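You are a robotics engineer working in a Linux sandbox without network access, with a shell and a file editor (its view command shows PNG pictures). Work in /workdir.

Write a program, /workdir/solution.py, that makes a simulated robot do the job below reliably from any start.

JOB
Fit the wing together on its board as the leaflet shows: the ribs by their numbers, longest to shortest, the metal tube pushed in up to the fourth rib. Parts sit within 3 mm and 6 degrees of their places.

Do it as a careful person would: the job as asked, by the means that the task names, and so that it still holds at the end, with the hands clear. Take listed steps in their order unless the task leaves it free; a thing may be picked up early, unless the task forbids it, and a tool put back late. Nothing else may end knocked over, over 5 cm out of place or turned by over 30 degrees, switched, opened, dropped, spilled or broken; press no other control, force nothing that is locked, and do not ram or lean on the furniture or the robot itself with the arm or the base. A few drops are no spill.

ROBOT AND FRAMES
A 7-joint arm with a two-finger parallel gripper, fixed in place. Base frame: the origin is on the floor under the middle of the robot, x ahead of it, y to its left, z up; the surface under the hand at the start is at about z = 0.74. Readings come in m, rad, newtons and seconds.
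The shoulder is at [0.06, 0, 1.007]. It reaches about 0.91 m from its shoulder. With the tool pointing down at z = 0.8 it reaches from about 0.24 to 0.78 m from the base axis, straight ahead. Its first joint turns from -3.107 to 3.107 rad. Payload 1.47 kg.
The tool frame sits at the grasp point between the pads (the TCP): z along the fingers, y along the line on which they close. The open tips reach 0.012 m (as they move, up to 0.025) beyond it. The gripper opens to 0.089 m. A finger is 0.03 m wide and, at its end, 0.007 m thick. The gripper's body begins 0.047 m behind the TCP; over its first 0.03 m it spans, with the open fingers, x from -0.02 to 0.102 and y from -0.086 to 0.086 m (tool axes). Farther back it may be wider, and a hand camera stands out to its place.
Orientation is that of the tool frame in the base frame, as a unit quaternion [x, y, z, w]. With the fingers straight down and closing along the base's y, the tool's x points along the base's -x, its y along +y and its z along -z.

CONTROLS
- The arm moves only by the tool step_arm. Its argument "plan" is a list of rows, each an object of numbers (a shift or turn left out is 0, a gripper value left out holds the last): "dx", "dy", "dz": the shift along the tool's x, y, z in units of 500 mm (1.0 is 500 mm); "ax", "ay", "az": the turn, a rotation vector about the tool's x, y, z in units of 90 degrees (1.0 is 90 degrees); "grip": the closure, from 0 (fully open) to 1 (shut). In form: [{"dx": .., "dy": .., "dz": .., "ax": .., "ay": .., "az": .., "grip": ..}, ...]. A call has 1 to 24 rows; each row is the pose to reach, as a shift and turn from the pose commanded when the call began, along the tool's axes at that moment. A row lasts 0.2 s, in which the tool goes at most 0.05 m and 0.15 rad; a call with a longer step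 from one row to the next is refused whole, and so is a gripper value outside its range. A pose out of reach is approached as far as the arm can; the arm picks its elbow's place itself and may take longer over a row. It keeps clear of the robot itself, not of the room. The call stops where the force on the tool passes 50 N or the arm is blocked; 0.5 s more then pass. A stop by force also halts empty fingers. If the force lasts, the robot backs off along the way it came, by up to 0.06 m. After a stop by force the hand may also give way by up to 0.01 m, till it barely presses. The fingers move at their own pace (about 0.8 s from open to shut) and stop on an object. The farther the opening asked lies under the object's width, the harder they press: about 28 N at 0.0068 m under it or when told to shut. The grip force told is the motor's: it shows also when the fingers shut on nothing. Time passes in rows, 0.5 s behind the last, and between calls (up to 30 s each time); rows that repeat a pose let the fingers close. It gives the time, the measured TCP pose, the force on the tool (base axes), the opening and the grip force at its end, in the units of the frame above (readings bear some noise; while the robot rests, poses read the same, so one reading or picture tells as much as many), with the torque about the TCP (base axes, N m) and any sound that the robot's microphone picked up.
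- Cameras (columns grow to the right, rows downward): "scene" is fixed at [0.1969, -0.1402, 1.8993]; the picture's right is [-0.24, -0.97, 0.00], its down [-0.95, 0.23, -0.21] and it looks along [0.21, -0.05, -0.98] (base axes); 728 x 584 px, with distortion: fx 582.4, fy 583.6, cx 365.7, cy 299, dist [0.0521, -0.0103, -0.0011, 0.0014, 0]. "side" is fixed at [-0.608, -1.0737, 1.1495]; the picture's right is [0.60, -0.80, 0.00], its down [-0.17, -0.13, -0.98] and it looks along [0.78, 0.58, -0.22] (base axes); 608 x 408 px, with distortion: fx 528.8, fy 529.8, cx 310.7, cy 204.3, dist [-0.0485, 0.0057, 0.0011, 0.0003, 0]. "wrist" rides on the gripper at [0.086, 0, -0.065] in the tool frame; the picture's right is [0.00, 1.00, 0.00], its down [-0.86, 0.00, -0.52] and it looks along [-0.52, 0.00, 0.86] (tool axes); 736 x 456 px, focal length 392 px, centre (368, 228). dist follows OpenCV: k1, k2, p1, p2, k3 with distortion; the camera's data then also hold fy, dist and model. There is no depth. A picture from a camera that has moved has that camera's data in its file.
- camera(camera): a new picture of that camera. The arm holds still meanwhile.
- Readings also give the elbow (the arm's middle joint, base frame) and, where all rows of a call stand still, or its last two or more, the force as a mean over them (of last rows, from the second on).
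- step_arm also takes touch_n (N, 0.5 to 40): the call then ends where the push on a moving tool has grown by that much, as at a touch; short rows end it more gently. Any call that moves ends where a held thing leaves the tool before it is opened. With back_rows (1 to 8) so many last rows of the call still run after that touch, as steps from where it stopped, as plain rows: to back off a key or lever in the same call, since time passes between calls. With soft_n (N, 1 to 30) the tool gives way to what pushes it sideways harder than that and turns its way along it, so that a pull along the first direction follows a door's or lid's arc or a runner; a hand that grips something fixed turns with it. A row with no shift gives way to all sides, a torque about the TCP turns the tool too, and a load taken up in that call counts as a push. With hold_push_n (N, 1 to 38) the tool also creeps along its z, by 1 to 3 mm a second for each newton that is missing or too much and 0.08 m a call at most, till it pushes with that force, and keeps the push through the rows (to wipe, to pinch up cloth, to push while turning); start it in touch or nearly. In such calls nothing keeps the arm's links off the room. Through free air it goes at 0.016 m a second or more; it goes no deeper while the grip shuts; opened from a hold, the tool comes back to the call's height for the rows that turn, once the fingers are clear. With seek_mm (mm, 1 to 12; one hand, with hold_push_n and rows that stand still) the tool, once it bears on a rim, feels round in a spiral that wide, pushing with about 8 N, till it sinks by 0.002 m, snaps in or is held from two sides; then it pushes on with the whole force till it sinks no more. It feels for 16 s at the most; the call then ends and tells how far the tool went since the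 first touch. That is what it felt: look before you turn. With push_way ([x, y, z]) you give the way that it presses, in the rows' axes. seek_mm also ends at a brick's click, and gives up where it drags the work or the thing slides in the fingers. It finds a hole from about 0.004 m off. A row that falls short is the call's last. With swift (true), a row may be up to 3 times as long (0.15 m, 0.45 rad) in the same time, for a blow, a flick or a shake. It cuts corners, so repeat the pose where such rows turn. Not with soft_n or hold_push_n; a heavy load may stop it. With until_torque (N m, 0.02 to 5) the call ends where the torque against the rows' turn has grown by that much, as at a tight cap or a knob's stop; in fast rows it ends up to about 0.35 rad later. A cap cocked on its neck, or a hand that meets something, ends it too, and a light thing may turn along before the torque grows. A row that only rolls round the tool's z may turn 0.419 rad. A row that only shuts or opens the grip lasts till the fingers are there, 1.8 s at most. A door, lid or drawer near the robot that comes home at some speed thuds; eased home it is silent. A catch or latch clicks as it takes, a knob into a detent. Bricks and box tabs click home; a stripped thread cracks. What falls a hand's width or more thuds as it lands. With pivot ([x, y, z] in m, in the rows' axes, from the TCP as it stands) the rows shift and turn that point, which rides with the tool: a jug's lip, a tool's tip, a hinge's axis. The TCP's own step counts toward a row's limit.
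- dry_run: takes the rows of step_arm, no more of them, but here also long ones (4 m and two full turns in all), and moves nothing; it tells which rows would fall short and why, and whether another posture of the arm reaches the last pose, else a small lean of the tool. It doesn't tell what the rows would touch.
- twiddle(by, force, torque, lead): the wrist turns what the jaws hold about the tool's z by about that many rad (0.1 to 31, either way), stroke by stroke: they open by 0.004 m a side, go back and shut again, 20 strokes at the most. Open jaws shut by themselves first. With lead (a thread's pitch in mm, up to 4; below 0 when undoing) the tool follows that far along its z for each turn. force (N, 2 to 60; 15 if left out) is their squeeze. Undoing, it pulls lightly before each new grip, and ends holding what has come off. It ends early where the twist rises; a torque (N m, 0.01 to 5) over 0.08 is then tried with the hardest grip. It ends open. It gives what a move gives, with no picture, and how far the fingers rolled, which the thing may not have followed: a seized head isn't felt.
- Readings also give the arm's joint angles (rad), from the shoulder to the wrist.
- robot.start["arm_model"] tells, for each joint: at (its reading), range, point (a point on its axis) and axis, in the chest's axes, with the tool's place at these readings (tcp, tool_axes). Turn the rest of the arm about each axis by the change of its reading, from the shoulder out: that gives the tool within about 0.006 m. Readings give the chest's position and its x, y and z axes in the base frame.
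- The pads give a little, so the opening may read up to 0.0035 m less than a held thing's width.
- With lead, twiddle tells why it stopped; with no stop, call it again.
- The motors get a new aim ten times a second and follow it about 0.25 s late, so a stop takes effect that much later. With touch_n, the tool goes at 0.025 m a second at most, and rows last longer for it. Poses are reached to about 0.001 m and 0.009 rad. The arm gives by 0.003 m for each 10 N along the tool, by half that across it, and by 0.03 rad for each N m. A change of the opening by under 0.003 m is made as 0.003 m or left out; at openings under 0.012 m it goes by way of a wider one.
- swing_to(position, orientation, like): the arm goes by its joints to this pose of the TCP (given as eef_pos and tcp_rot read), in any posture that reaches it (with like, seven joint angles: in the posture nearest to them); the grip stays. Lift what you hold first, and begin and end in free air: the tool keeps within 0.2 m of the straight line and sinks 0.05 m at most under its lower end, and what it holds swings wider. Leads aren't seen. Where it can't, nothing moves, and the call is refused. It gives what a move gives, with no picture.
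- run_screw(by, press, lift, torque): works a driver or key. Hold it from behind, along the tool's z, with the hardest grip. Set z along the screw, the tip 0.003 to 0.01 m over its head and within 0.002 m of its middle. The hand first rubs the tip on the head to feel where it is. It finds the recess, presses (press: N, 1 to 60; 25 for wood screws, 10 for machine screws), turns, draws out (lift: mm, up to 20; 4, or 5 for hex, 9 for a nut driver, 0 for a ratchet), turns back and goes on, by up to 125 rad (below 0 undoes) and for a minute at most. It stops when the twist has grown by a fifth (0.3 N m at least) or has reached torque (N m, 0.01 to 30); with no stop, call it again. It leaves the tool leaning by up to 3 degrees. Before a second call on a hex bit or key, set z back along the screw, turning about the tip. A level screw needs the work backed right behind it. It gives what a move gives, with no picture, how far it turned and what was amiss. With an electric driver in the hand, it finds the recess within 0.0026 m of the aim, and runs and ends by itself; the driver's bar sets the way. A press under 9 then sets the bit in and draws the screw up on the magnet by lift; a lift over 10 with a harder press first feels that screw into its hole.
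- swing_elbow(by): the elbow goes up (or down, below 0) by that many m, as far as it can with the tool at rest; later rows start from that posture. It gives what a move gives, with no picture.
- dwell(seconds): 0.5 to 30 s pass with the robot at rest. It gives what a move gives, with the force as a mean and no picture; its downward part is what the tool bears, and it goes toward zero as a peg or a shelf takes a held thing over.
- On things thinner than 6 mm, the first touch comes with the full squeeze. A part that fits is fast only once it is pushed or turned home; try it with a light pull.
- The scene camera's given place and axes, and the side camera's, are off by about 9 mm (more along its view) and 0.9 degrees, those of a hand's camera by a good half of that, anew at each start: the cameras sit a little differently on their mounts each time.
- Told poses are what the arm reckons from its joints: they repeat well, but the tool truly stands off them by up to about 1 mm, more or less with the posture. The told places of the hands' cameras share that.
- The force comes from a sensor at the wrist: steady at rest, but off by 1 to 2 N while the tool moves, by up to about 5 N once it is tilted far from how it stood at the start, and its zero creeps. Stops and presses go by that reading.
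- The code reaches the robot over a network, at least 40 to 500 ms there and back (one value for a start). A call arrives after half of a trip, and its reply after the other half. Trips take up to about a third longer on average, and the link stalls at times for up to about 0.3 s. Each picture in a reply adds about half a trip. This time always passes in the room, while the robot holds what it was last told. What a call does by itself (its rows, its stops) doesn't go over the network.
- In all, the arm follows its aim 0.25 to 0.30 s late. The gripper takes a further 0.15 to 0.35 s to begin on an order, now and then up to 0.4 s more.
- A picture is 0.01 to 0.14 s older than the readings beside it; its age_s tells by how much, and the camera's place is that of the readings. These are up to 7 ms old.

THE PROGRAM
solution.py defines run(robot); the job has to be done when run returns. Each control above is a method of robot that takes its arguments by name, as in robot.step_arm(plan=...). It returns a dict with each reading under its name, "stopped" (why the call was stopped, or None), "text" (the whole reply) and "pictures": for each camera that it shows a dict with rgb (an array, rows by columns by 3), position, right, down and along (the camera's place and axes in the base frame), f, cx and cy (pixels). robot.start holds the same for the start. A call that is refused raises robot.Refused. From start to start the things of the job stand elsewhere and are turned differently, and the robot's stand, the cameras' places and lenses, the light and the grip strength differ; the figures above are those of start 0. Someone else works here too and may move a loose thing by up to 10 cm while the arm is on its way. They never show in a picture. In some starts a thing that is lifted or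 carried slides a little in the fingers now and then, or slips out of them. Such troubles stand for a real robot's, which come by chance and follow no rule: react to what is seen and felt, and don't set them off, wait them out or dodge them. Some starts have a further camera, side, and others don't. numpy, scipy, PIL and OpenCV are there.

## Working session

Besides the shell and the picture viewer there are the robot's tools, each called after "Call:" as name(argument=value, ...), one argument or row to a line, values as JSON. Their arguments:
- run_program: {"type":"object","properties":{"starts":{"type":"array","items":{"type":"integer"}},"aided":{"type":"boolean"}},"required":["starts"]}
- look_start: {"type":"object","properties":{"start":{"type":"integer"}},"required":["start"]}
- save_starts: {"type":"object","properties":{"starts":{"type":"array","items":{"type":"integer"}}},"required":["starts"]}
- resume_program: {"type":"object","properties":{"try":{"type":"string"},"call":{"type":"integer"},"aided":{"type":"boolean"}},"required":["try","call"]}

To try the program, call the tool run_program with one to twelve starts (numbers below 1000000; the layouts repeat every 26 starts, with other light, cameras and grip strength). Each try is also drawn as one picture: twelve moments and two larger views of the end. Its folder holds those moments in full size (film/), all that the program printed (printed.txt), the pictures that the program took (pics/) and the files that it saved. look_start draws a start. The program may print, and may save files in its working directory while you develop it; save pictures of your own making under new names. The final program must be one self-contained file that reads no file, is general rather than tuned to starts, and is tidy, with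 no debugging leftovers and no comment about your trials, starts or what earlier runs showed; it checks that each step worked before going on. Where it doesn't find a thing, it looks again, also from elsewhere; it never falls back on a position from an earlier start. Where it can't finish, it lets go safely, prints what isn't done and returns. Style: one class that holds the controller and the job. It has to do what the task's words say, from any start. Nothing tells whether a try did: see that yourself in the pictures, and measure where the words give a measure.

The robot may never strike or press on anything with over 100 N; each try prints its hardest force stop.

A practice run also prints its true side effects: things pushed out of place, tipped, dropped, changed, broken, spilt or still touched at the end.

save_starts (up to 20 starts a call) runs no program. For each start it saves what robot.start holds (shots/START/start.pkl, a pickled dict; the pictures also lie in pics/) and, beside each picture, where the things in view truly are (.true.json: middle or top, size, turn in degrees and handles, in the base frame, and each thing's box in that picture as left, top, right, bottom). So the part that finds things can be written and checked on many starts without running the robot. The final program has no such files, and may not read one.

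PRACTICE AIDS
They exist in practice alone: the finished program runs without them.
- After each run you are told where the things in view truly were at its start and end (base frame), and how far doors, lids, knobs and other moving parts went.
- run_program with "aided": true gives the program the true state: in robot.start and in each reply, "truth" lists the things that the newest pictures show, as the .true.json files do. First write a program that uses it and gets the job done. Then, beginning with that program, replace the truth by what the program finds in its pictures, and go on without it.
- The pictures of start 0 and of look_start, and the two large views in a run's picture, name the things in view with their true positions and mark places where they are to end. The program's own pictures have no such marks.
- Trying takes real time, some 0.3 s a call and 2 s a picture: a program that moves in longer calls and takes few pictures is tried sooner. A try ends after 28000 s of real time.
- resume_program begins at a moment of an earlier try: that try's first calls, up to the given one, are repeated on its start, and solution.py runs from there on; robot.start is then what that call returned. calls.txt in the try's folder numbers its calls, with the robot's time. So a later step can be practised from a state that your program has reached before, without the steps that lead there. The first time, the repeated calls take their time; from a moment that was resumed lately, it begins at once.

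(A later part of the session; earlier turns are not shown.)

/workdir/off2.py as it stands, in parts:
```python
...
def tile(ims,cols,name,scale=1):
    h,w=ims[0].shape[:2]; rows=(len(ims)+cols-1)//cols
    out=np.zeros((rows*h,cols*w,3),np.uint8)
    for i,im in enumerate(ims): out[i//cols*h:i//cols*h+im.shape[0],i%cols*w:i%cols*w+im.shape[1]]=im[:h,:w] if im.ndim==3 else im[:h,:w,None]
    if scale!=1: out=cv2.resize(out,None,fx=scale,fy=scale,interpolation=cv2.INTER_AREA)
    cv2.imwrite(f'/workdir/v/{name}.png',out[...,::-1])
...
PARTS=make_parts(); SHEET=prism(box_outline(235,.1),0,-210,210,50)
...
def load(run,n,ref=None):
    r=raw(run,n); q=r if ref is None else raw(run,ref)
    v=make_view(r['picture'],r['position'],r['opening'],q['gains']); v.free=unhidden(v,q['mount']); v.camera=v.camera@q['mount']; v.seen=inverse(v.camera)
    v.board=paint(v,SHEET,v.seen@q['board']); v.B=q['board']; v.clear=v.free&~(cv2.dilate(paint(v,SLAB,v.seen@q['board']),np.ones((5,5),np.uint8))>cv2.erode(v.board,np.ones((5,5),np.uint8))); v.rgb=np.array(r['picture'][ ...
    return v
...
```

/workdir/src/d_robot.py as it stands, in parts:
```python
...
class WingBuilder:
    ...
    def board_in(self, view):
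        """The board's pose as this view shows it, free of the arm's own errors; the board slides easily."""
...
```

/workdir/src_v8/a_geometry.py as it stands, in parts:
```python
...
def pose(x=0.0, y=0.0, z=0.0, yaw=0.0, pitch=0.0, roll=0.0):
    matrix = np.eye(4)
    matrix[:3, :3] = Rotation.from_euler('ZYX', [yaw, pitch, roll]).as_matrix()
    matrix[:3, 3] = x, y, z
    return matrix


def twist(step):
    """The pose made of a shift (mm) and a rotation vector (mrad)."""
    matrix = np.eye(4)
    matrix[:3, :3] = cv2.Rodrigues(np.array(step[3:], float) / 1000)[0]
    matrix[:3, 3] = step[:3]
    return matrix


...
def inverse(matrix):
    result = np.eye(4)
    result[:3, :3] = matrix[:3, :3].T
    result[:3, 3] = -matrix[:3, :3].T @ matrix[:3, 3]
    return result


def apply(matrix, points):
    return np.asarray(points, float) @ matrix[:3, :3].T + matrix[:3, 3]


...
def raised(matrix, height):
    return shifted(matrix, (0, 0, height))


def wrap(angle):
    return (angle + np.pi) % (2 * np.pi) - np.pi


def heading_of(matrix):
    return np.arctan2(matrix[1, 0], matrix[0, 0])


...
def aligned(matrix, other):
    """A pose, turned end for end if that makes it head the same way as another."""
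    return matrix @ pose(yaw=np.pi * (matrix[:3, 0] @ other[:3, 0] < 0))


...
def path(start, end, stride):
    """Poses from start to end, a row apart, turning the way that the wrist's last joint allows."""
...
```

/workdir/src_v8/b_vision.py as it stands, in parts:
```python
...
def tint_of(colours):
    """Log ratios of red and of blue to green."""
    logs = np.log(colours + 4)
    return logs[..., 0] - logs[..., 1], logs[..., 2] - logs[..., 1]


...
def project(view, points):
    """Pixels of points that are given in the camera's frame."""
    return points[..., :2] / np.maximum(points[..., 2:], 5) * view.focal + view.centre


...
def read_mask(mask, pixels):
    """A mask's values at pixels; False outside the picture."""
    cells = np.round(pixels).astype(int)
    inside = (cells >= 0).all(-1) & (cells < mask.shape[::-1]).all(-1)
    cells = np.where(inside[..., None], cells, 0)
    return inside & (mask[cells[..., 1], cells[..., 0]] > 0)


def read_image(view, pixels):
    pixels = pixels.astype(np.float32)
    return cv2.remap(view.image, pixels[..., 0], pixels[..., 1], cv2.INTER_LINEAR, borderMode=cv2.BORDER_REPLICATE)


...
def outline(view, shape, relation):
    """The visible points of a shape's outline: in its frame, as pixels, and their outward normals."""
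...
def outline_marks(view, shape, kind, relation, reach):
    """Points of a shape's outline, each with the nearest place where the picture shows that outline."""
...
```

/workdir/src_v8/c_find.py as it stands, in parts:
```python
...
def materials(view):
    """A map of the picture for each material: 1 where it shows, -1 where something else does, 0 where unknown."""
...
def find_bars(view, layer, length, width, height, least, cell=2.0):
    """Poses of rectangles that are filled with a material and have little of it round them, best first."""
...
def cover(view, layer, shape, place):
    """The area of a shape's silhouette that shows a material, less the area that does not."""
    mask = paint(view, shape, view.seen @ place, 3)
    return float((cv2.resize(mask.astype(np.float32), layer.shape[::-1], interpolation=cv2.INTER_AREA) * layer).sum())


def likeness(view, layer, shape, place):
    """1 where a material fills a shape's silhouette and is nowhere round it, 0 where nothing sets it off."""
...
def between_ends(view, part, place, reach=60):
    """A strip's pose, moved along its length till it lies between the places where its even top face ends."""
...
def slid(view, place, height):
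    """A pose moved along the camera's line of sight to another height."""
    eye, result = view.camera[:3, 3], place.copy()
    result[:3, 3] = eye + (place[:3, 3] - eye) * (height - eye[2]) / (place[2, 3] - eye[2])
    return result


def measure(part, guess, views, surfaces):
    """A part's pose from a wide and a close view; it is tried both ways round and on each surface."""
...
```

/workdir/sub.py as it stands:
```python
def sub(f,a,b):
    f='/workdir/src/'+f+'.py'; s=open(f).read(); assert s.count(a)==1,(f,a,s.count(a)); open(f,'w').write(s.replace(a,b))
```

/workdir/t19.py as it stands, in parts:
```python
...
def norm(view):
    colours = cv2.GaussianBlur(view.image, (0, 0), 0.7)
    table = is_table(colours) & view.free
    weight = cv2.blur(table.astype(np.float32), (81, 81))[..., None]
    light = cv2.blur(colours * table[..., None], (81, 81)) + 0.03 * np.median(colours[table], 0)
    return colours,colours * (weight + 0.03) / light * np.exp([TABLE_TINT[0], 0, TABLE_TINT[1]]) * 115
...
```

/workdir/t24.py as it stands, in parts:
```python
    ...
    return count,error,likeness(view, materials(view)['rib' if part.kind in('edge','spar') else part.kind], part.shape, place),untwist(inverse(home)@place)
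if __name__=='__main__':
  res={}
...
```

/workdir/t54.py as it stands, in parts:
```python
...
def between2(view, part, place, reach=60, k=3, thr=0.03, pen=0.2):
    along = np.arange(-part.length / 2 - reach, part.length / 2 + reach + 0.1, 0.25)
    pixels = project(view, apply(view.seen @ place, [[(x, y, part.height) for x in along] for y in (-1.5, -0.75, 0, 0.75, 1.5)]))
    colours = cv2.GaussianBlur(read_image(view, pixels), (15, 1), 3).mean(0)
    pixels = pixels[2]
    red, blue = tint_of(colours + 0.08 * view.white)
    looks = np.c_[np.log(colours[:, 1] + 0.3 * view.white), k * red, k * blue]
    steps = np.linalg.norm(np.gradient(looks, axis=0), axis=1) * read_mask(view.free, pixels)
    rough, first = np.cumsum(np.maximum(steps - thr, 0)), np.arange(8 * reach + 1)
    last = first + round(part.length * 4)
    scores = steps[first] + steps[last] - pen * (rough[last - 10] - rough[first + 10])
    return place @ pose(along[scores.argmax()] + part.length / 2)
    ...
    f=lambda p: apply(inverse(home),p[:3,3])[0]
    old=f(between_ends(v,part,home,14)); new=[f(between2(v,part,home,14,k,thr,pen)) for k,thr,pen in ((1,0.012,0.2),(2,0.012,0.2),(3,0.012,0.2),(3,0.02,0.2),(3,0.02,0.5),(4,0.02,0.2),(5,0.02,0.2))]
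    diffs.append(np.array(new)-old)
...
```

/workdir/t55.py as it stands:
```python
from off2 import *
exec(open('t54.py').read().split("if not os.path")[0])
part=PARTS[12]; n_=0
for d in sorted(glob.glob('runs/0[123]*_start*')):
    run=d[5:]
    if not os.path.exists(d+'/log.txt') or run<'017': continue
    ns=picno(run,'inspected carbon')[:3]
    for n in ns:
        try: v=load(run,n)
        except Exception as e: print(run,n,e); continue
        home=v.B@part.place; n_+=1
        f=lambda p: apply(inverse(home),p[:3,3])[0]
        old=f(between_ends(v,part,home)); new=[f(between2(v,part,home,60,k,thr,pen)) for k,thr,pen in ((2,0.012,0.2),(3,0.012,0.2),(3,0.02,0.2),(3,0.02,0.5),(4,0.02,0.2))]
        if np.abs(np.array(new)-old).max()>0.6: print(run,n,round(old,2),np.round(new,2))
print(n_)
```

```bash
cd /workdir && sed -i 's/((1,0.012,0.2),(2,0.012,0.2),(3,0.012,0.2),(3,0.02,0.2),(3,0.02,0.5),(4,0.02,0.2),(5,0.02,0.2))/((1.5,0.015,0.5),(2,0.015,0.5),(2.5,0.015,0.5),(3,0.015,0.5),(2.5,0.015,1),(2.5,0.025,1))/' t54.py && sed -i 's/((2,0.012,0.2),(3,0.012,0.2),(3,0.02,0.2),(3,0.02,0.5),(4,0.02,0.2))/((1.5,0.015,0.5),(2,0.015,0.5),(2.5,0.015,0.5),(3,0.015,0.5),(2.5,0.015,1),(2.5,0.025,1))/; s/>0.6: print/>1.3: print/' t55.py && python t54.py && python t55.py
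```

```text
52
start67/116 -5.75 [0.75 0.75 0.75 0.75 0.75 0.75]
start67/118 -5.5 [0.5 0.5 0.5 0.5 0.5 0.5]
start67/120 -5.5 [-0.5  -0.25 -0.25 -0.25 -0.25 -0.25]
start67/127 -5.75 [0.25 0.25 0.25 0.25 0.25 0.25]
start67/129 -5.5 [0.5 0.5 0.5 0.5 0.5 0.5]
[0.25 0.25 0.25 0.25 0.25 0.25]
86
```

```bash
cd /workdir && sed -i 's|np.log(colours\[:, 1\] + 0.3 \* view.white)|1.5 * colours[:, 1] / view.white|' t54.py && sed -i 's/>1.3: print/>0.8: print/' t55.py && python t54.py && python t55.py
```

```text
52
start67/116 -5.75 [0.75 0.75 0.75 0.75 0.75 0.75]
start67/118 -5.5 [0.5 0.5 0.5 0.5 0.5 0.5]
start67/120 -5.5 [-0.5  -0.25 -0.25 -0.25 -0.25 -0.25]
start67/127 -5.75 [0.25 0.25 0.25 0.25 0.25 0.25]
start67/129 -5.5 [0.5 0.5 0.5 0.5 0.5 0.5]
[0. 0. 0. 0. 0. 0.]
025_start34 79 0.5 [0.75 1.75 1.75 1.75 1.75 1.75]
025_start34 102 -0.0 [0.25 1.25 1.25 1.25 1.25 1.25]
025_start35 93 1.25 [2.   2.   2.25 2.25 2.   2.25]
86
```

```bash
cd /workdir && python - <<'E'
from sub import sub
sub('c_find', '''    pixels = project(view, apply(view.seen @ place, np.outer(along, (1, 0, 0)) + (0, 0, part.height)))
    colours = cv2.GaussianBlur(read_image(view, pixels[None]), (15, 1), 3)[0] / view.white
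    steps = np.linalg.norm(np.gradient(colours, axis=0), axis=1) * read_mask(view.free, pixels)
    rough, first = np.cumsum(np.maximum(steps - 0.008, 0)), np.arange(8 * reach + 1)
    last = first + round(part.length * 4)
    scores = steps[first] + steps[last] - 0.2 * (rough[last - 10] - rough[first + 10])
''', '''    points = [[(x, y, part.height) for x in along] for y in np.linspace(-1.5, 1.5, 5)]
    pixels = project(view, apply(view.seen @ place, points))
    colours = cv2.GaussianBlur(read_image(view, pixels), (15, 1), 3).mean(0)
    looks = np.array([1.5 * colours[:, 1] / view.white, *2 * np.array(tint_of(colours + 0.08 * view.white))])
    steps = np.linalg.norm(np.gradient(looks, axis=1), axis=0) * read_mask(view.free, pixels[2])
    rough, first = np.cumsum(np.maximum(steps - 0.015, 0)), np.arange(8 * reach + 1)
    last = first + round(part.length * 4)
    scores = steps[first] + steps[last] - 0.5 * (rough[last - 10] - rough[first + 10])
''')
E
python t54.py | tail -3; python - <<'E'
import glob,re
rows=[]
for f in sorted(glob.glob('/workdir/runs/0[23]*/log.txt')):
    part='';pic=0
    L=open(f).read().split('\n')
    for i,l in enumerate(L):
        if '=====' in l: part=l.split('===== ')[1]
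        if '#pic' in l: pic=int(l.split()[1])
        m=re.match(r'\[\d+\] board \[(.*)\] (\d+)',l)
        if m and int(m.group(2))<110: rows.append((int(m.group(2)),f.split('/')[3],pic,part,re.sub(' +',' ',m.group(1)),'in hand' in L[i+1]))
rows.sort()
print(len(rows))
for r in rows[:60]: print(*r)
E
```

```text
52
[0. 0. 0. 0. 0. 0.]
153
1 031_start52 95 tube 0. 0. 0. 0. 0. 0. False
7 025_start35 110 carbon spar -0.58 -1.2 0.04 -0.01 0.01 0.19 False
7 032_start67 105 carbon spar -0.97 -1.45 0.1 -0.02 0.03 -0.27 False
19 031_start56 92 tube 0. 0. 0. 0. 0. 0. False
20 031_start55 101 tube 0. 0. 0. 0. 0. 0. False
20 031_start56 109 tube 0. 0. 0. 0. 0. 0. False
20 031_start56 126 tube 0. 0. 0. 0. 0. 0. False
20 031_start56 184 tube 0. 0. 0. 0. 0. 0. False
23 031_start53 90 tube 0. 0. 0. 0. 0. 0. False
23 031_start66 111 tube 0. 0. 0. 0. 0. 0. False
23 031_start66 136 tube 0. 0. 0. 0. 0. 0. False
26 031_start55 130 tube  0.52 0.45 -0.05 -0.03 -0.04 -0.43 True
27 031_start55 92 tube -0.31 -0.1 -0.01 -0. -0. 0.07 True
27 031_start65 98 tube 0. 0. 0. 0. 0. 0. True
30 032_start70 83 trailing edge -0.54 0.02 0.03 0. 0.01 0.05 True
33 031_start60 119 tube  0.35 -0.1 0. 0. 0. -0.09 True
39 031_start65 129 tube  0.09 0.38 -0.01 -0.01 -0.01 -0.29 True
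39 031_start66 94 tube  0.38 0.43 -0. -0. 0. -0.33 True
40 032_start67 159 carbon spar  0.35 0.32 -0.02 0. -0.01 -0.02 True
41 020_start76 59 carbon spar  0.06 0.3 -0.01 0. -0. -0.3  True
41 025_start62 93 carbon spar  0.37 -0.32 -0. -0. -0. 0.1  True
41 025_start62 107 carbon spar  0.26 -0.57 0.01 -0. 0. 0.14 True
42 025_start38 175 carbon spar -0.19 0.33 -0. 0. -0. -0.07 True
42 025_start42 114 carbon spar -0.72 -0.04 0.02 -0. 0.01 -0.06 True
42 025_start62 114 carbon spar  0.22 -0.2 -0. 0. -0. 0.07 True
42 025_start62 125 carbon spar  0.28 0.01 -0.01 0. -0. 0.03 True
43 032_start67 236 carbon spar  0.27 0.44 -0.02 0. -0.01 -0.06 True
44 032_start67 126 carbon spar  0.2 0.05 -0.01 0. -0. 0.02 True
44 032_start67 203 carbon spar  0.28 -0.11 -0. 0. -0. 0.05 True
45 025_start42 135 carbon spar -0.44 0.59 0. -0. -0. -0.15 True
47 025_start36 66 carbon spar  0.19 0.13 -0.02 0. -0.01 -0.23 True
47 025_start57 72 tip block  0.52 0.08 0.02 0.01 -0.03 0.71 True
47 025_start57 86 carbon spar  0.54 0.24 -0.03 -0. -0.01 -0.09 True
51 030_start9 80 tip block  0.17 -0.1 -0.05 -0.01 0.04 0.22 True
52 031_start64 99 tip block -0.34 0.12 -0.04 -0.01 0.02 -0.01 True
56 030_start1 79 carbon spar -0.02 -0.13 0.02 -0.02 0.03 -0.16 True
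56 031_start55 66 carbon spar  0.03 -0.3 0.02 -0.02 0.03 0.16 True
57 025_start57 66 carbon spar  0.33 0.14 0. -0.02 0.02 0.09 True
59 020_start57 59 carbon spar  0.08 -0.35 0.02 -0.02 0.02 -0.13 True
60 020_start44 59 carbon spar -0.17 -0.43 0.05 -0.04 0.05 0.02 True
60 026_start9 70 carbon spar  0.11 -0.21 0.03 -0.03 0.03 -0.04 True
61 020_start26 59 carbon spar -0.54 -0.18 0.08 -0.07 0.07 -0.34 True
62 020_start29 59 carbon spar -0.24 0.18 0.03 -0.03 0.03 -0.24 True
62 030_start9 70 carbon spar  0.29 0.04 0. -0.02 0.02 -0.12 True
63 032_start78 109 rib 4  0.52 -2.05 -0. -0.07 -0.01 1.31 True
66 025_start37 196 carbon spar -0.13 -0.3 0.07 -0.06 0.06 0.05 True
66 032_start81 31 trailing edge  0.13 -0.24 -0.15 -0.06 -0.07 0.02 True
68 025_start37 66 carbon spar -0.26 -0.32 0.07 -0.06 0.06 -0.14 True
69 031_start66 66 carbon spar -0.13 -0.05 0.06 -0.05 0.06 0.14 True
69 032_start67 56 rib 4  0.35 -0.04 -0.02 -0.04 0.22 -1.11 True
71 030_start43 109 carbon spar  0. -0.32 0.06 -0.06 0.07 0.15 True
72 020_start28 59 carbon spar -0.15 0.13 0.04 -0.04 0.04 -0.28 True
72 025_start37 189 carbon spar -0.2 -0.38 0.07 -0.06 0.06 -0.13 True
73 020_start75 59 carbon spar  0.21 -0.04 0.02 -0.02 0.02 -0.24 True
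73 025_start62 66 carbon spar -0.12 -0.03 0.04 -0.03 0.03 -0.2  True
74 020_start27 60 carbon spar -0.15 0.15 0.02 -0.01 0.02 -0.11 True
74 025_start42 75 carbon spar -0.59 -0.2 0.11 -0.09 0.1 0.05 True
74 032_start80 39 trailing edge -0.66 -0.4 -0.02 -0. -0.02 0.16 True
75 031_start55 81 tip block  0.22 -0.43 0.08 0.04 -0.08 1.32 True
75 032_start72 135 carbon spar -0.22 -0.5 0.08 -0.07 0.09 0.25 True
```

```bash
cd /workdir && python - <<'E'
from sub import sub
sub('d_robot', '''    def board_in(self, view):''', '''    def board_in(self, view, least=25):''')
sub('d_robot', '''        board = self.board @ twist(values)
        count +=''', '''        board = self.board @ twist(values * (count > 20))
        count +=''')
sub('d_robot', '''        if count < 25:''', '''        if count < least:''')
sub('d_robot', '''        board = self.board_in(view)
        ends = 2''', '''        board = self.board_in(view, least=0)
        ends = 2''')
E
grep -h "measured carbon" runs/0[23]*/log.txt | awk '{print $(NF-1)}' | sort -n | tr '\n' ' '; echo; cat > t56.py <<'E'
from off2 import *
def show(m): return f"{m[:3, 3].round(1)} ypr{np.degrees(Rotation.from_matrix(m[:3, :3]).as_euler('ZYX')).round(1)}"
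part=PARTS[12]
w,c=load('032_start67',101),load('032_start67',102)
bars=find_bars(w,materials(w)['carbon'],320,6,756,0.35)
print([show(b) for b in bars], c.white, w.white)
pl=measure(part,bars[0],[w,c],[752,740]); print(show(pl))
ims=[]
for v in (w,c):
    im=v.rgb.copy(); m=materials(v)['carbon']; im[m>0]=im[m>0]//2+np.array([0,0,127],np.uint8)
    for place,col in ((pl,(255,0,0)),):
        pts,px,nn=outline(v,part.shape,v.seen@place)
        for p in px: cv2.circle(im,tuple(p.round().astype(int)),0,col,-1)
        pts,px,nn=outline_marks(v,part.shape,'carbon',v.seen@place,8)
        for p in px: cv2.circle(im,tuple(p.round().astype(int)),0,(255,255,0),-1)
    ims.append(im)
tile(ims,1,'a',1.6)
E
python t56.py
```

```text
-0.41 -0.3 0.36 0.38 0.38 0.39 0.4 0.41 0.42 0.42 0.43 0.44 0.44 0.44 0.46 0.49 0.65 0.66 0.66 0.68 0.69 0.7 0.71 0.71 0.71 0.71 0.71 0.72 0.73 0.73 0.73 0.74 0.74 0.74 0.75 0.75 0.75 0.76 0.76 0.76 0.76 0.76 0.76 0.77 0.77 0.77 0.77 0.77 0.77 0.78 0.78 0.78 0.78 0.78 0.79 0.79 0.8 0.8 0.8 0.8 0.81 0.81 0.83 
['[ 496.9 -463.3  756. ] ypr[157.   0.   0.]'] 180.25 204.75
[ 489.9 -458.7  752. ] ypr[155.6  -0.   -0. ]
```

View /workdir/v/a.png

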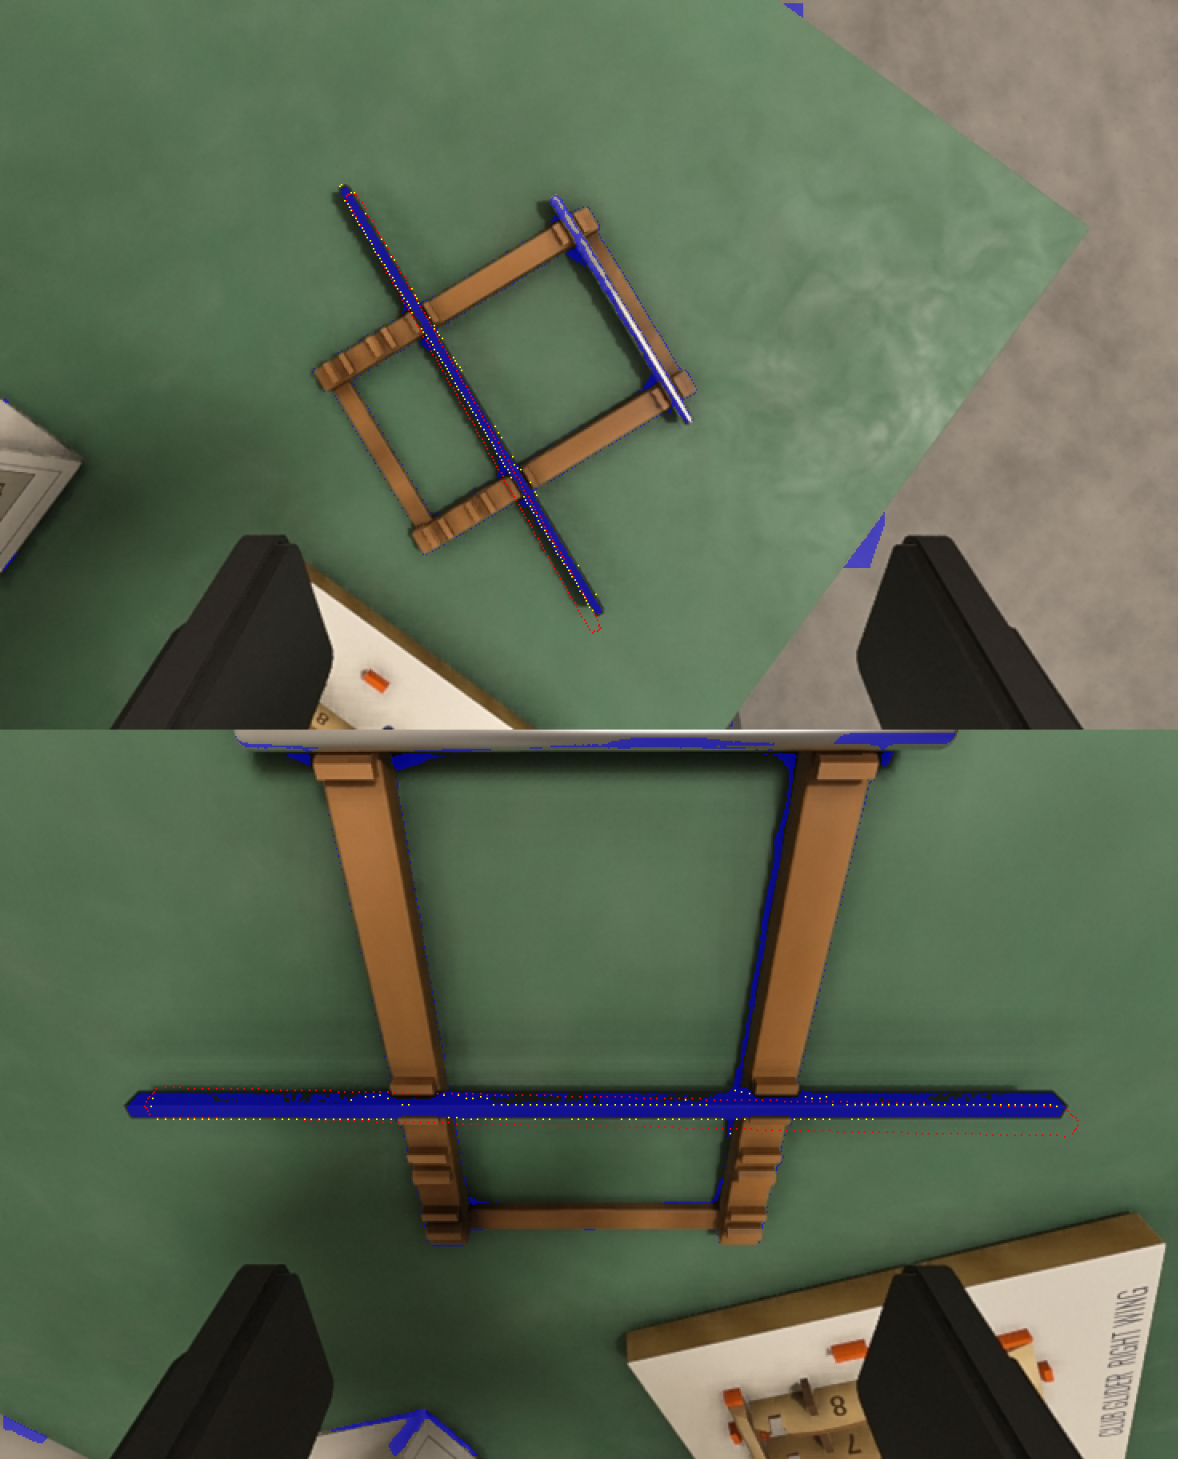

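```bash
cd /workdir && ls runs/032_start67 | grep -v '^p[0-9]'; cat runs/032_start67/printed.txt | head -5; ls runs/032_start67/film | head -20; python - <<'E'
import pickle
d=pickle.load(open('/workdir/layouts.pkl','rb')); print(type(d), len(d)); k=list(d)[0]; print(k, str(d[k])[:600])
E
```

```text
calls.txt
film
film.png
log.txt
pics
printed.txt
solution.py
drops {'tube': [0.24, 0.45], 'rib 5': [0.48]}
rib 4: it slipped out of the fingers
rib 4: it had fallen over and is laid down again
rib 5: dropped on purpose
rib 8: it slipped out of the fingers
00_0s.png
01_82s.png
02_172s.png
03_338s.png
04_643s.png
05_880s.png
06_1205s.png
07_1647s.png
08_2248s.png
09_2626s.png
10_3065s.png
11_3484s.png
<class 'dict'> 26
0 {'main spar': {'name': 'main spar', 'centre': [0.426, -0.401, 0.759], 'size': [0.334, 0.004, 0.014], 'yaw': 3.0, 'tilt': 0, 'foot_top_z': [0.752, 0.766], 'box': [206, 205, 275, 366]}, 'rear spar': {'name': 'rear spar', 'centre': [0.482, -0.715, 0.746], 'size': [0.334, 0.004, 0.012], 'yaw': -17.0, 'tilt': 0, 'foot_top_z': [0.74, 0.752], 'box': [20, 182, 147, 310]}, 'leading edge': {'name': 'leading edge', 'centre': [0.43, -0.496, 0.759], 'size': [0.334, 0.009, 0.014], 'yaw': 3.0, 'tilt': 0, 'foot_top_z': [0.752, 0.766], 'box': [159, 186, 232, 348]}, 'trailing edge': {'name': 'trailing edge', 'c
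```

```bash
cd /workdir && cat > t57.py <<'E'
from off2 import *
import sys
LAY=pickle.load(open('layouts.pkl','rb'))
part=PARTS[12]
if not os.path.exists('carb2.pkl'):
    data=[]
    for d in sorted(glob.glob('runs/0[123]*_start*')):
        run=d[5:]
        if not os.path.exists(d+'/log.txt') or run<'017': continue
        g=[];n=0;m=None
        for l in open(d+'/log.txt'):
            if '#pic' in l: n=int(l.split()[1])
            if 'guesses' in l: g=n
            if 'measured carbon' in l: m=n; break
        if m: data.append((run,g,m))
    pickle.dump(data,open('carb2.pkl','wb'))
data=pickle.load(open('carb2.pkl','rb'))
def err(T,p):
    p=aligned(p,T); e=apply(inverse(T),p[:3,3]); return np.r_[e,np.degrees(wrap(heading_of(p)-heading_of(T)))]
def variants(w,c,bar):
    out=[measure(part,bar,[w,c],[752,740])]
    out.append(raised(slid(w,bar,756.5),-4.5))
    layers=[materials(v)['carbon'] for v in (w,c)]
    def score(o): return sum(cover(v,l,part.shape,o) for v,l in zip(views,layers))
    views=(w,c)
    place=max((raised(slid(w,bar,s+4.5),-4.5) for s in (752,740)),key=score)
    for size in (4,2,2,1,1,.5):
        for axis in ((1,0,0,0,0,0),(0,.5,0,0,0,0),(0,0,0,0,0,4)):
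            place=max((place@twist(np.multiply(axis,s)) for s in (0,size,-size)),key=score)
    out.append(place); out.append(between_ends(c,part,place,14))
    return out,[likeness(c,layers[1],part.shape,p) for p in out]
if __name__=='__main__':
  for run,g,m in data[int(sys.argv[1])::2]:
    w,c=load(run,g),load(run,m)
    t=LAY[int(run.split('start')[1])%26].get('carbon spar')
    if t is None: continue
    T=pose(t['centre'][0]*1000,t['centre'][1]*1000,t['foot_top_z'][0]*1000,np.radians(t['yaw']))
    bars=find_bars(w,materials(w)['carbon'],320,6,756,0.35)
    if not bars: print(run,'none'); continue
    bar=min(bars,key=lambda b:np.linalg.norm((b-T)[:2,3]))
    out,lk=variants(w,c,bar)
    print(run.replace('_start','/').ljust(7),int(T[2,3]),' | '.join(' '.join(f'{x:5.1f}' for x in err(T,p))+f' {l:.2f}' for p,l in zip(out,lk)),flush=True)
E
python -c "import t57; print(len(t57.data))"; (python t57.py 0 > o0.txt & python t57.py 1 > o1.txt; wait); cat o0.txt o1.txt | sort | cut -c1-150
```

```text
67
017/14  752  -0.4  -0.6  -0.0   0.2 0.78 |   0.3   0.7   0.0   0.0 0.78 |  -0.7  -0.3   0.0   0.5 0.78 |  -0.7  -0.3   0.0   0.5 0.78
017/15  752  -0.2  -0.6  -0.0   0.2 0.70 |   0.9   0.9   0.0   0.0 0.72 |  -1.1  -0.1   0.0   0.5 0.72 |  -0.1  -0.1   0.0   0.5 0.72
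017/17  752  -2.2  -1.7  -0.0  -0.1 0.78 |  -1.1  -0.8   0.0   0.0 0.77 |  -2.1  -1.0   0.0   0.0 0.77 |  -1.6  -1.0   0.0   0.0 0.77
017/18  752   1.6  -0.6  -0.0   0.2 0.76 |   1.7   0.8   0.0   0.0 0.76 |   0.2   0.3   0.0   0.2 0.76 |   0.7   0.3   0.0   0.2 0.76
017/19  752   1.1   0.6   0.0  -0.2 0.78 |   1.9   0.9   0.0   0.0 0.76 |   1.9   0.9   0.0  -0.2 0.76 |   1.2   0.9   0.0  -0.2 0.76
017/20  752   0.3  -0.5  -0.0   0.0 0.77 |  -1.0  -0.4   0.0   0.0 0.77 |  -5.0  -0.4   0.0  -0.2 0.78 |  -0.5  -0.4   0.0  -0.2 0.79
017/21  752  -1.9   3.6   0.0   1.6 0.40 |  -1.9   0.7   0.0   0.0 0.78 |  -0.4   0.7   0.0   0.0 0.78 |  -0.1   0.7   0.0   0.0 0.78
017/23  752   0.2  -0.5  -0.0  -0.3 0.80 |  -0.0  -0.0   0.0   0.0 0.77 |   1.0  -1.0   0.0  -0.3 0.78 |  -0.0  -1.0   0.0  -0.3 0.78
017/24  752   0.2   0.5   0.0   0.3 0.72 |  -0.7   0.5   0.0   0.0 0.72 |   1.3   0.5   0.0   0.0 0.72 |   0.1   0.5   0.0   0.0 0.72
017/51  752  -2.0  -9.1 -12.0   0.1 0.70 |   1.7   0.3   0.0   0.0 0.69 |  -3.2  -8.9 -12.0   0.0 0.71 |  -8.7  -8.9 -12.0   0.0 0.72
020/26  752   2.3   8.8 -12.0   0.4 0.75 |  -0.1   1.0   0.0   0.0 0.76 |   0.4   0.0   0.0   0.7 0.74 |   0.2   0.0   0.0   0.7 0.74
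020/27  752   1.8   0.4  -0.0   2.4 0.41 |   1.8   1.0   0.0   0.0 0.65 |   0.3  -0.0   0.0  -0.2 0.68 |   0.5  -0.0   0.0  -0.2 0.68
020/28  752   0.6   0.3  -0.0  -0.1 0.76 |   1.6   1.7   0.0   0.0 0.72 |   0.6  -0.3   0.0   0.0 0.76 |   0.4  -0.3   0.0   0.0 0.76
020/29  752   0.1  -0.5  -0.0   0.3 0.78 |  -0.2   0.4   0.0   0.0 0.80 |   0.8   0.1   0.0   0.5 0.78 |   0.1   0.1   0.0   0.5 0.78
020/44  752   1.4  -1.5  -0.0   0.0 0.79 |   1.3  -0.3   0.0   0.0 0.79 |  -0.2  -1.3   0.0   0.1 0.77 |   0.0  -1.3   0.0   0.1 0.77
020/57  752   0.4   0.1  -0.0   0.2 0.66 |   0.2  -0.1   0.0   0.0 0.65 |   0.7  -0.1   0.0   0.5 0.66 |  -0.3  -0.1   0.0   0.5 0.66
020/58  752   0.0  -0.4  -0.0   0.1 0.81 |   0.1   0.6   0.0  -0.0 0.79 |  -0.9   0.1   0.0   0.2 0.79 |  -0.2   0.1   0.0   0.2 0.79
020/59  752   0.9  -1.7  -0.0   0.1 0.81 |   0.5  -2.0   0.0   0.0 0.79 |   1.5  -1.0   0.0   0.2 0.77 |   1.0  -1.0   0.0   0.2 0.77
020/74  752   2.2   2.2  -0.0   0.8 0.49 |  -1.1   0.8   0.0   0.0 0.67 |  -2.1   0.9   0.0  -0.7 0.69 |  -1.4   0.9   0.0  -0.7 0.69
020/75  752  -0.0  -0.1   0.0  -0.2 0.75 |  -0.3   0.6   0.0   0.0 0.75 |   0.7   0.1   0.0   0.0 0.77 |  -0.0   0.1   0.0   0.0 0.77
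020/76  752   1.9  -0.1  -0.0   0.5 0.79 |   1.0   0.6   0.0   0.0 0.79 |   2.0   0.1   0.0   0.5 0.77 |   1.2   0.1   0.0   0.5 0.77
025/30  752   1.1  -2.5   0.0  -1.2 0.42 |   0.6   1.3   0.0   1.0 0.71 |  -0.9   0.5   0.0   0.1 0.70 |   0.4   0.5   0.0   0.1 0.70
025/31  752   1.2   2.3  -0.0  -0.5 0.73 |   1.6   2.8   0.0  -1.0 0.72 |   0.1   2.3   0.0  -0.3 0.73 |   0.6   2.3   0.0  -0.3 0.73
025/34  752   0.4   0.5   0.0   0.5 0.75 |   0.3   0.8   0.0   0.0 0.73 |   0.3   0.8   0.0   0.9 0.75 |   0.5   0.8   0.0   0.9 0.75
025/35  752   0.8   1.4  -0.0   1.2 0.41 |  -0.5  -1.6   0.0   0.0 0.76 |   1.0  -1.1   0.0  -0.2 0.74 |   0.0  -1.1   0.0  -0.2 0.74
025/36  752  -0.2  -0.6   0.0  -0.2 0.77 |   0.7   0.4   0.0   0.0 0.77 |  -1.3  -0.6   0.0   0.0 0.79 |  -0.3  -0.6   0.0   0.0 0.79
025/37  752   0.5  -0.7  -0.0   0.3 0.76 |  -0.9  -0.2   0.0   0.0 0.76 |   1.1  -0.2   0.0   0.7 0.78 |   0.9  -0.2   0.0   0.7 0.78
025/38  752   0.0   2.7   0.0   1.9 0.47 |   1.6  -0.2   0.0   1.0 0.73 |  -1.4  -0.2   0.0   0.1 0.75 |  -0.4  -0.2   0.0   0.1 0.75
025/39  752  -1.2  -8.5 -12.0  -0.4 0.71 |   0.1   1.3   0.0   0.0 0.70 |  -2.4   1.3   0.0  -0.2 0.70 |  -0.9   1.3   0.0  -0.2 0.70
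025/42  752   0.3   0.9   0.0   0.2 0.69 |  -0.7   1.2   0.0   0.0 0.69 |  -0.2   1.2   0.0   0.0 0.69 |   0.1   1.2   0.0   0.0 0.69
025/57  752  -0.0   1.0  -0.0  -0.1 0.66 |   0.5   0.3   0.0   0.0 0.66 |   0.5   0.3   0.0  -0.5 0.66 |  -0.2   0.3   0.0  -0.5 0.65
025/62  752  -0.1  -0.5  -0.0  -0.1 0.71 |   1.0   0.3   0.0   0.0 0.68 |   0.0  -0.2   0.0  -0.2 0.70 |   0.0  -0.2   0.0  -0.2 0.70
026/11  752   0.7   3.2  -0.0   2.0 0.43 |  -0.5   0.6   0.0   0.0 0.70 |   1.0   0.1   0.0   0.0 0.70 |   0.3   0.1   0.0   0.0 0.70
026/12  752   0.2   2.6   0.0   1.9 0.41 |   1.1  -0.4   0.0   1.0 0.73 |  -0.9  -0.4   0.0   0.5 0.74 |  -0.6  -0.4   0.0   0.5 0.74
026/13  752  -1.1   2.0  -0.0  -0.3 0.74 |   0.1   2.6   0.0   0.0 0.73 |  -1.9   1.7   0.0  -0.5 0.74 |  -1.1   1.7   0.0  -0.5 0.74
026/3   752   0.0   3.4   0.0   1.9 0.32 |   0.8  -0.1   0.0   0.0 0.67 |   0.3   0.4   0.0   0.2 0.67 |   0.3   0.4   0.0   0.2 0.67
026/4   752   0.2   0.1   0.0   0.5 0.76 |   1.0   1.3   0.0   0.0 0.73 |   0.0   0.3   0.0   0.6 0.78 |   0.0   0.3   0.0   0.6 0.78
026/5   752   0.5   0.2  -0.0   0.0 0.71 |   1.0  -0.5   0.0   0.0 0.71 |  -0.0  -0.2   0.0   0.0 0.71 |   0.5  -0.2   0.0   0.0 0.71
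026/6   752  -1.6   0.2  -0.0   0.1 0.76 |   0.8   0.2   0.0  -0.0 0.76 |   0.3   0.9   0.0   0.2 0.76 |  -0.2   0.9   0.0   0.2 0.76
026/8   752   1.0  -0.1  -0.0   0.6 0.70 |   2.5   0.7   0.0   1.0 0.68 |   0.0   0.1   0.0   0.5 0.68 |   1.0   0.1   0.0   0.5 0.68
026/9   752   0.1  -0.6  -0.0  -0.2 0.78 |   0.3   0.8   0.0   0.0 0.78 |  -0.7  -0.2   0.0  -0.5 0.78 |  -0.2  -0.2   0.0  -0.5 0.78
030/1   752   0.7  -1.3  -0.0  -0.2 0.76 |   1.7  -1.0   0.0   0.0 0.78 |   1.2  -0.7   0.0  -0.2 0.74 |  -0.3  -0.7   0.0  -0.2 0.74
030/11  752  -0.2   3.6   0.0   2.0 0.41 |  -0.3   1.3   0.0   0.0 0.71 |  -1.3   0.8   0.0   0.5 0.71 |   0.2   0.8   0.0   0.5 0.71
030/2   752   5.5 -10.3 -12.0  -0.2 0.78 |   1.6   0.5   0.0   0.0 0.74 |  -0.9   0.0   0.0   0.0 0.75 |  -0.7   0.0   0.0   0.0 0.75
030/43  752   0.2  -0.1  -0.0   0.1 0.78 |   0.2   1.5   0.0   0.0 0.78 |  -0.3   0.5   0.0   0.2 0.80 |  -0.3   0.5   0.0   0.2 0.80
030/45  752   1.0   9.5 -12.0  -0.3 0.78 |   0.3   2.0   0.0   0.0 0.76 |   0.3   0.5   0.0   0.0 0.79 |   0.3   0.5   0.0   0.0 0.79
030/46  752  -0.9  -0.7  -0.0  -0.4 0.76 |  -1.4   0.6   0.0   0.0 0.74 |  -1.4  -0.4   0.0  -0.2 0.76 |  -1.1  -0.4   0.0  -0.2 0.76
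030/5   752   1.8   0.3  -0.0   0.1 0.71 |   1.2  -0.1   0.0   0.0 0.71 |   1.7  -0.6   0.0   0.0 0.71 |   1.0  -0.6   0.0   0.0 0.71
030/9   752  -0.4  -0.5   0.0  -0.2 0.79 |   0.4  -0.6   0.0   0.0 0.78 |   0.4   0.4   0.0   0.0 0.79 |  -0.4   0.4   0.0   0.0 0.79
031/50  752   0.3   0.3   0.0   0.3 0.77 |   0.7  -0.1   0.0   0.0 0.77 |  -0.3   0.4   0.0   0.5 0.77 |   0.2   0.4   0.0   0.5 0.77
031/52  752   2.1   8.3 -12.0   0.2 0.72 |   0.4  -0.8   0.0   0.0 0.68 |  -0.6  -0.9   0.0   0.9 0.72 |   0.6  -0.8   0.0   0.9 0.72
031/53  752   1.7  -0.7  -0.0  -0.0 0.79 |   1.3  -0.6   0.0   0.0 0.79 |   1.3  -0.1   0.0  -0.2 0.79 |   1.0  -0.1   0.0  -0.2 0.79
031/55  752   0.1  -0.3  -0.0   0.3 0.68 |  -0.7  -0.1   0.0   0.0 0.68 |  -1.2   0.4   0.0   0.5 0.70 |  -0.9   0.4   0.0   0.5 0.70
031/56  752   4.8   2.9 -12.0   0.0 -0.41 |   2.3   0.4   0.0   0.0 0.70 |   0.3   0.2   0.0   0.2 0.72 |   0.3   0.2   0.0   0.2 0.72
031/60  752  -0.1  -0.2  -0.0   0.5 0.74 |   1.6   1.3   0.0   0.0 0.71 |   0.1   0.3   0.0   0.7 0.73 |  -0.4   0.3   0.0   0.7 0.73
031/61  752   0.6  -0.6   0.0  -0.1 0.77 |   0.5   0.6   0.0   0.0 0.77 |   1.0  -0.4   0.0   0.0 0.77 |   0.7  -0.4   0.0   0.0 0.77
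031/64  752  -0.6  -0.3   0.0   0.4 0.79 |  -1.1  -0.0   0.0   1.0 0.78 |  -0.6  -0.0   0.0   0.1 0.79 |  -0.6  -0.0   0.0   0.1 0.79
031/65  752   9.0  -8.1 -12.0  -0.4 0.73 |  -0.5   1.8   0.0   0.0 0.73 |  -0.5   1.8   0.0  -0.2 0.73 |  -1.0   1.8   0.0  -0.2 0.73
031/66  752   0.5  -0.5  -0.0   0.3 0.75 |  -0.3  -0.5   0.0   0.0 0.75 |   0.7   0.8   0.0   0.0 0.75 |  -0.0   0.8   0.0   0.0 0.75
032/67  752  -7.7   2.5  -0.0  -1.4 0.42 |   0.5   0.9   0.0   0.0 0.68 |   0.5  -0.1   0.0   0.5 0.69 |  -0.2  -0.1   0.0   0.5 0.69
032/69  752  -1.4   0.1  -0.0   0.1 0.83 |  -1.6   0.8   0.0   0.0 0.81 |   0.4   0.5   0.0   0.2 0.83 |  -0.8   0.5   0.0   0.2 0.83
032/70  752   1.8   0.7  -0.0   0.4 0.78 |   3.4   2.2   0.0   0.0 0.77 |   2.4   1.2   0.0   0.5 0.79 |   1.7   1.2   0.0   0.5 0.79
032/71  752   0.4   1.2   0.0  -0.2 0.81 |   0.1   2.1   0.0   0.0 0.80 |   0.6   1.6   0.0  -0.1 0.81 |   0.9   1.6   0.0  -0.1 0.81
032/72  752  -4.1   8.3 -12.0  -0.3 0.74 |  -0.3   0.0   0.0   0.0 0.71 |  -3.3   0.0   0.0  -0.5 0.71 |  -1.1   0.0   0.0  -0.5 0.72
032/79  752   6.0   1.3   0.0   2.3 0.43 |   0.5  -0.8   0.0   0.0 0.70 |  -1.0   0.7   0.0  -0.2 0.71 |  -0.3   0.7   0.0  -0.2 0.71
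032/80  752  -0.1   0.4  -0.0  -0.1 0.80 |   1.6   0.3   0.0   0.0 0.78 |  -0.9   0.3   0.0   0.0 0.80 |  -0.4   0.3   0.0   0.0 0.80
032/82  752   2.9  -3.1   0.0  -1.1 0.44 |   3.0  -0.0   0.0   0.0 0.69 |   1.5  -0.5   0.0   0.7 0.71 |   0.2  -0.5   0.0   0.7 0.71
```

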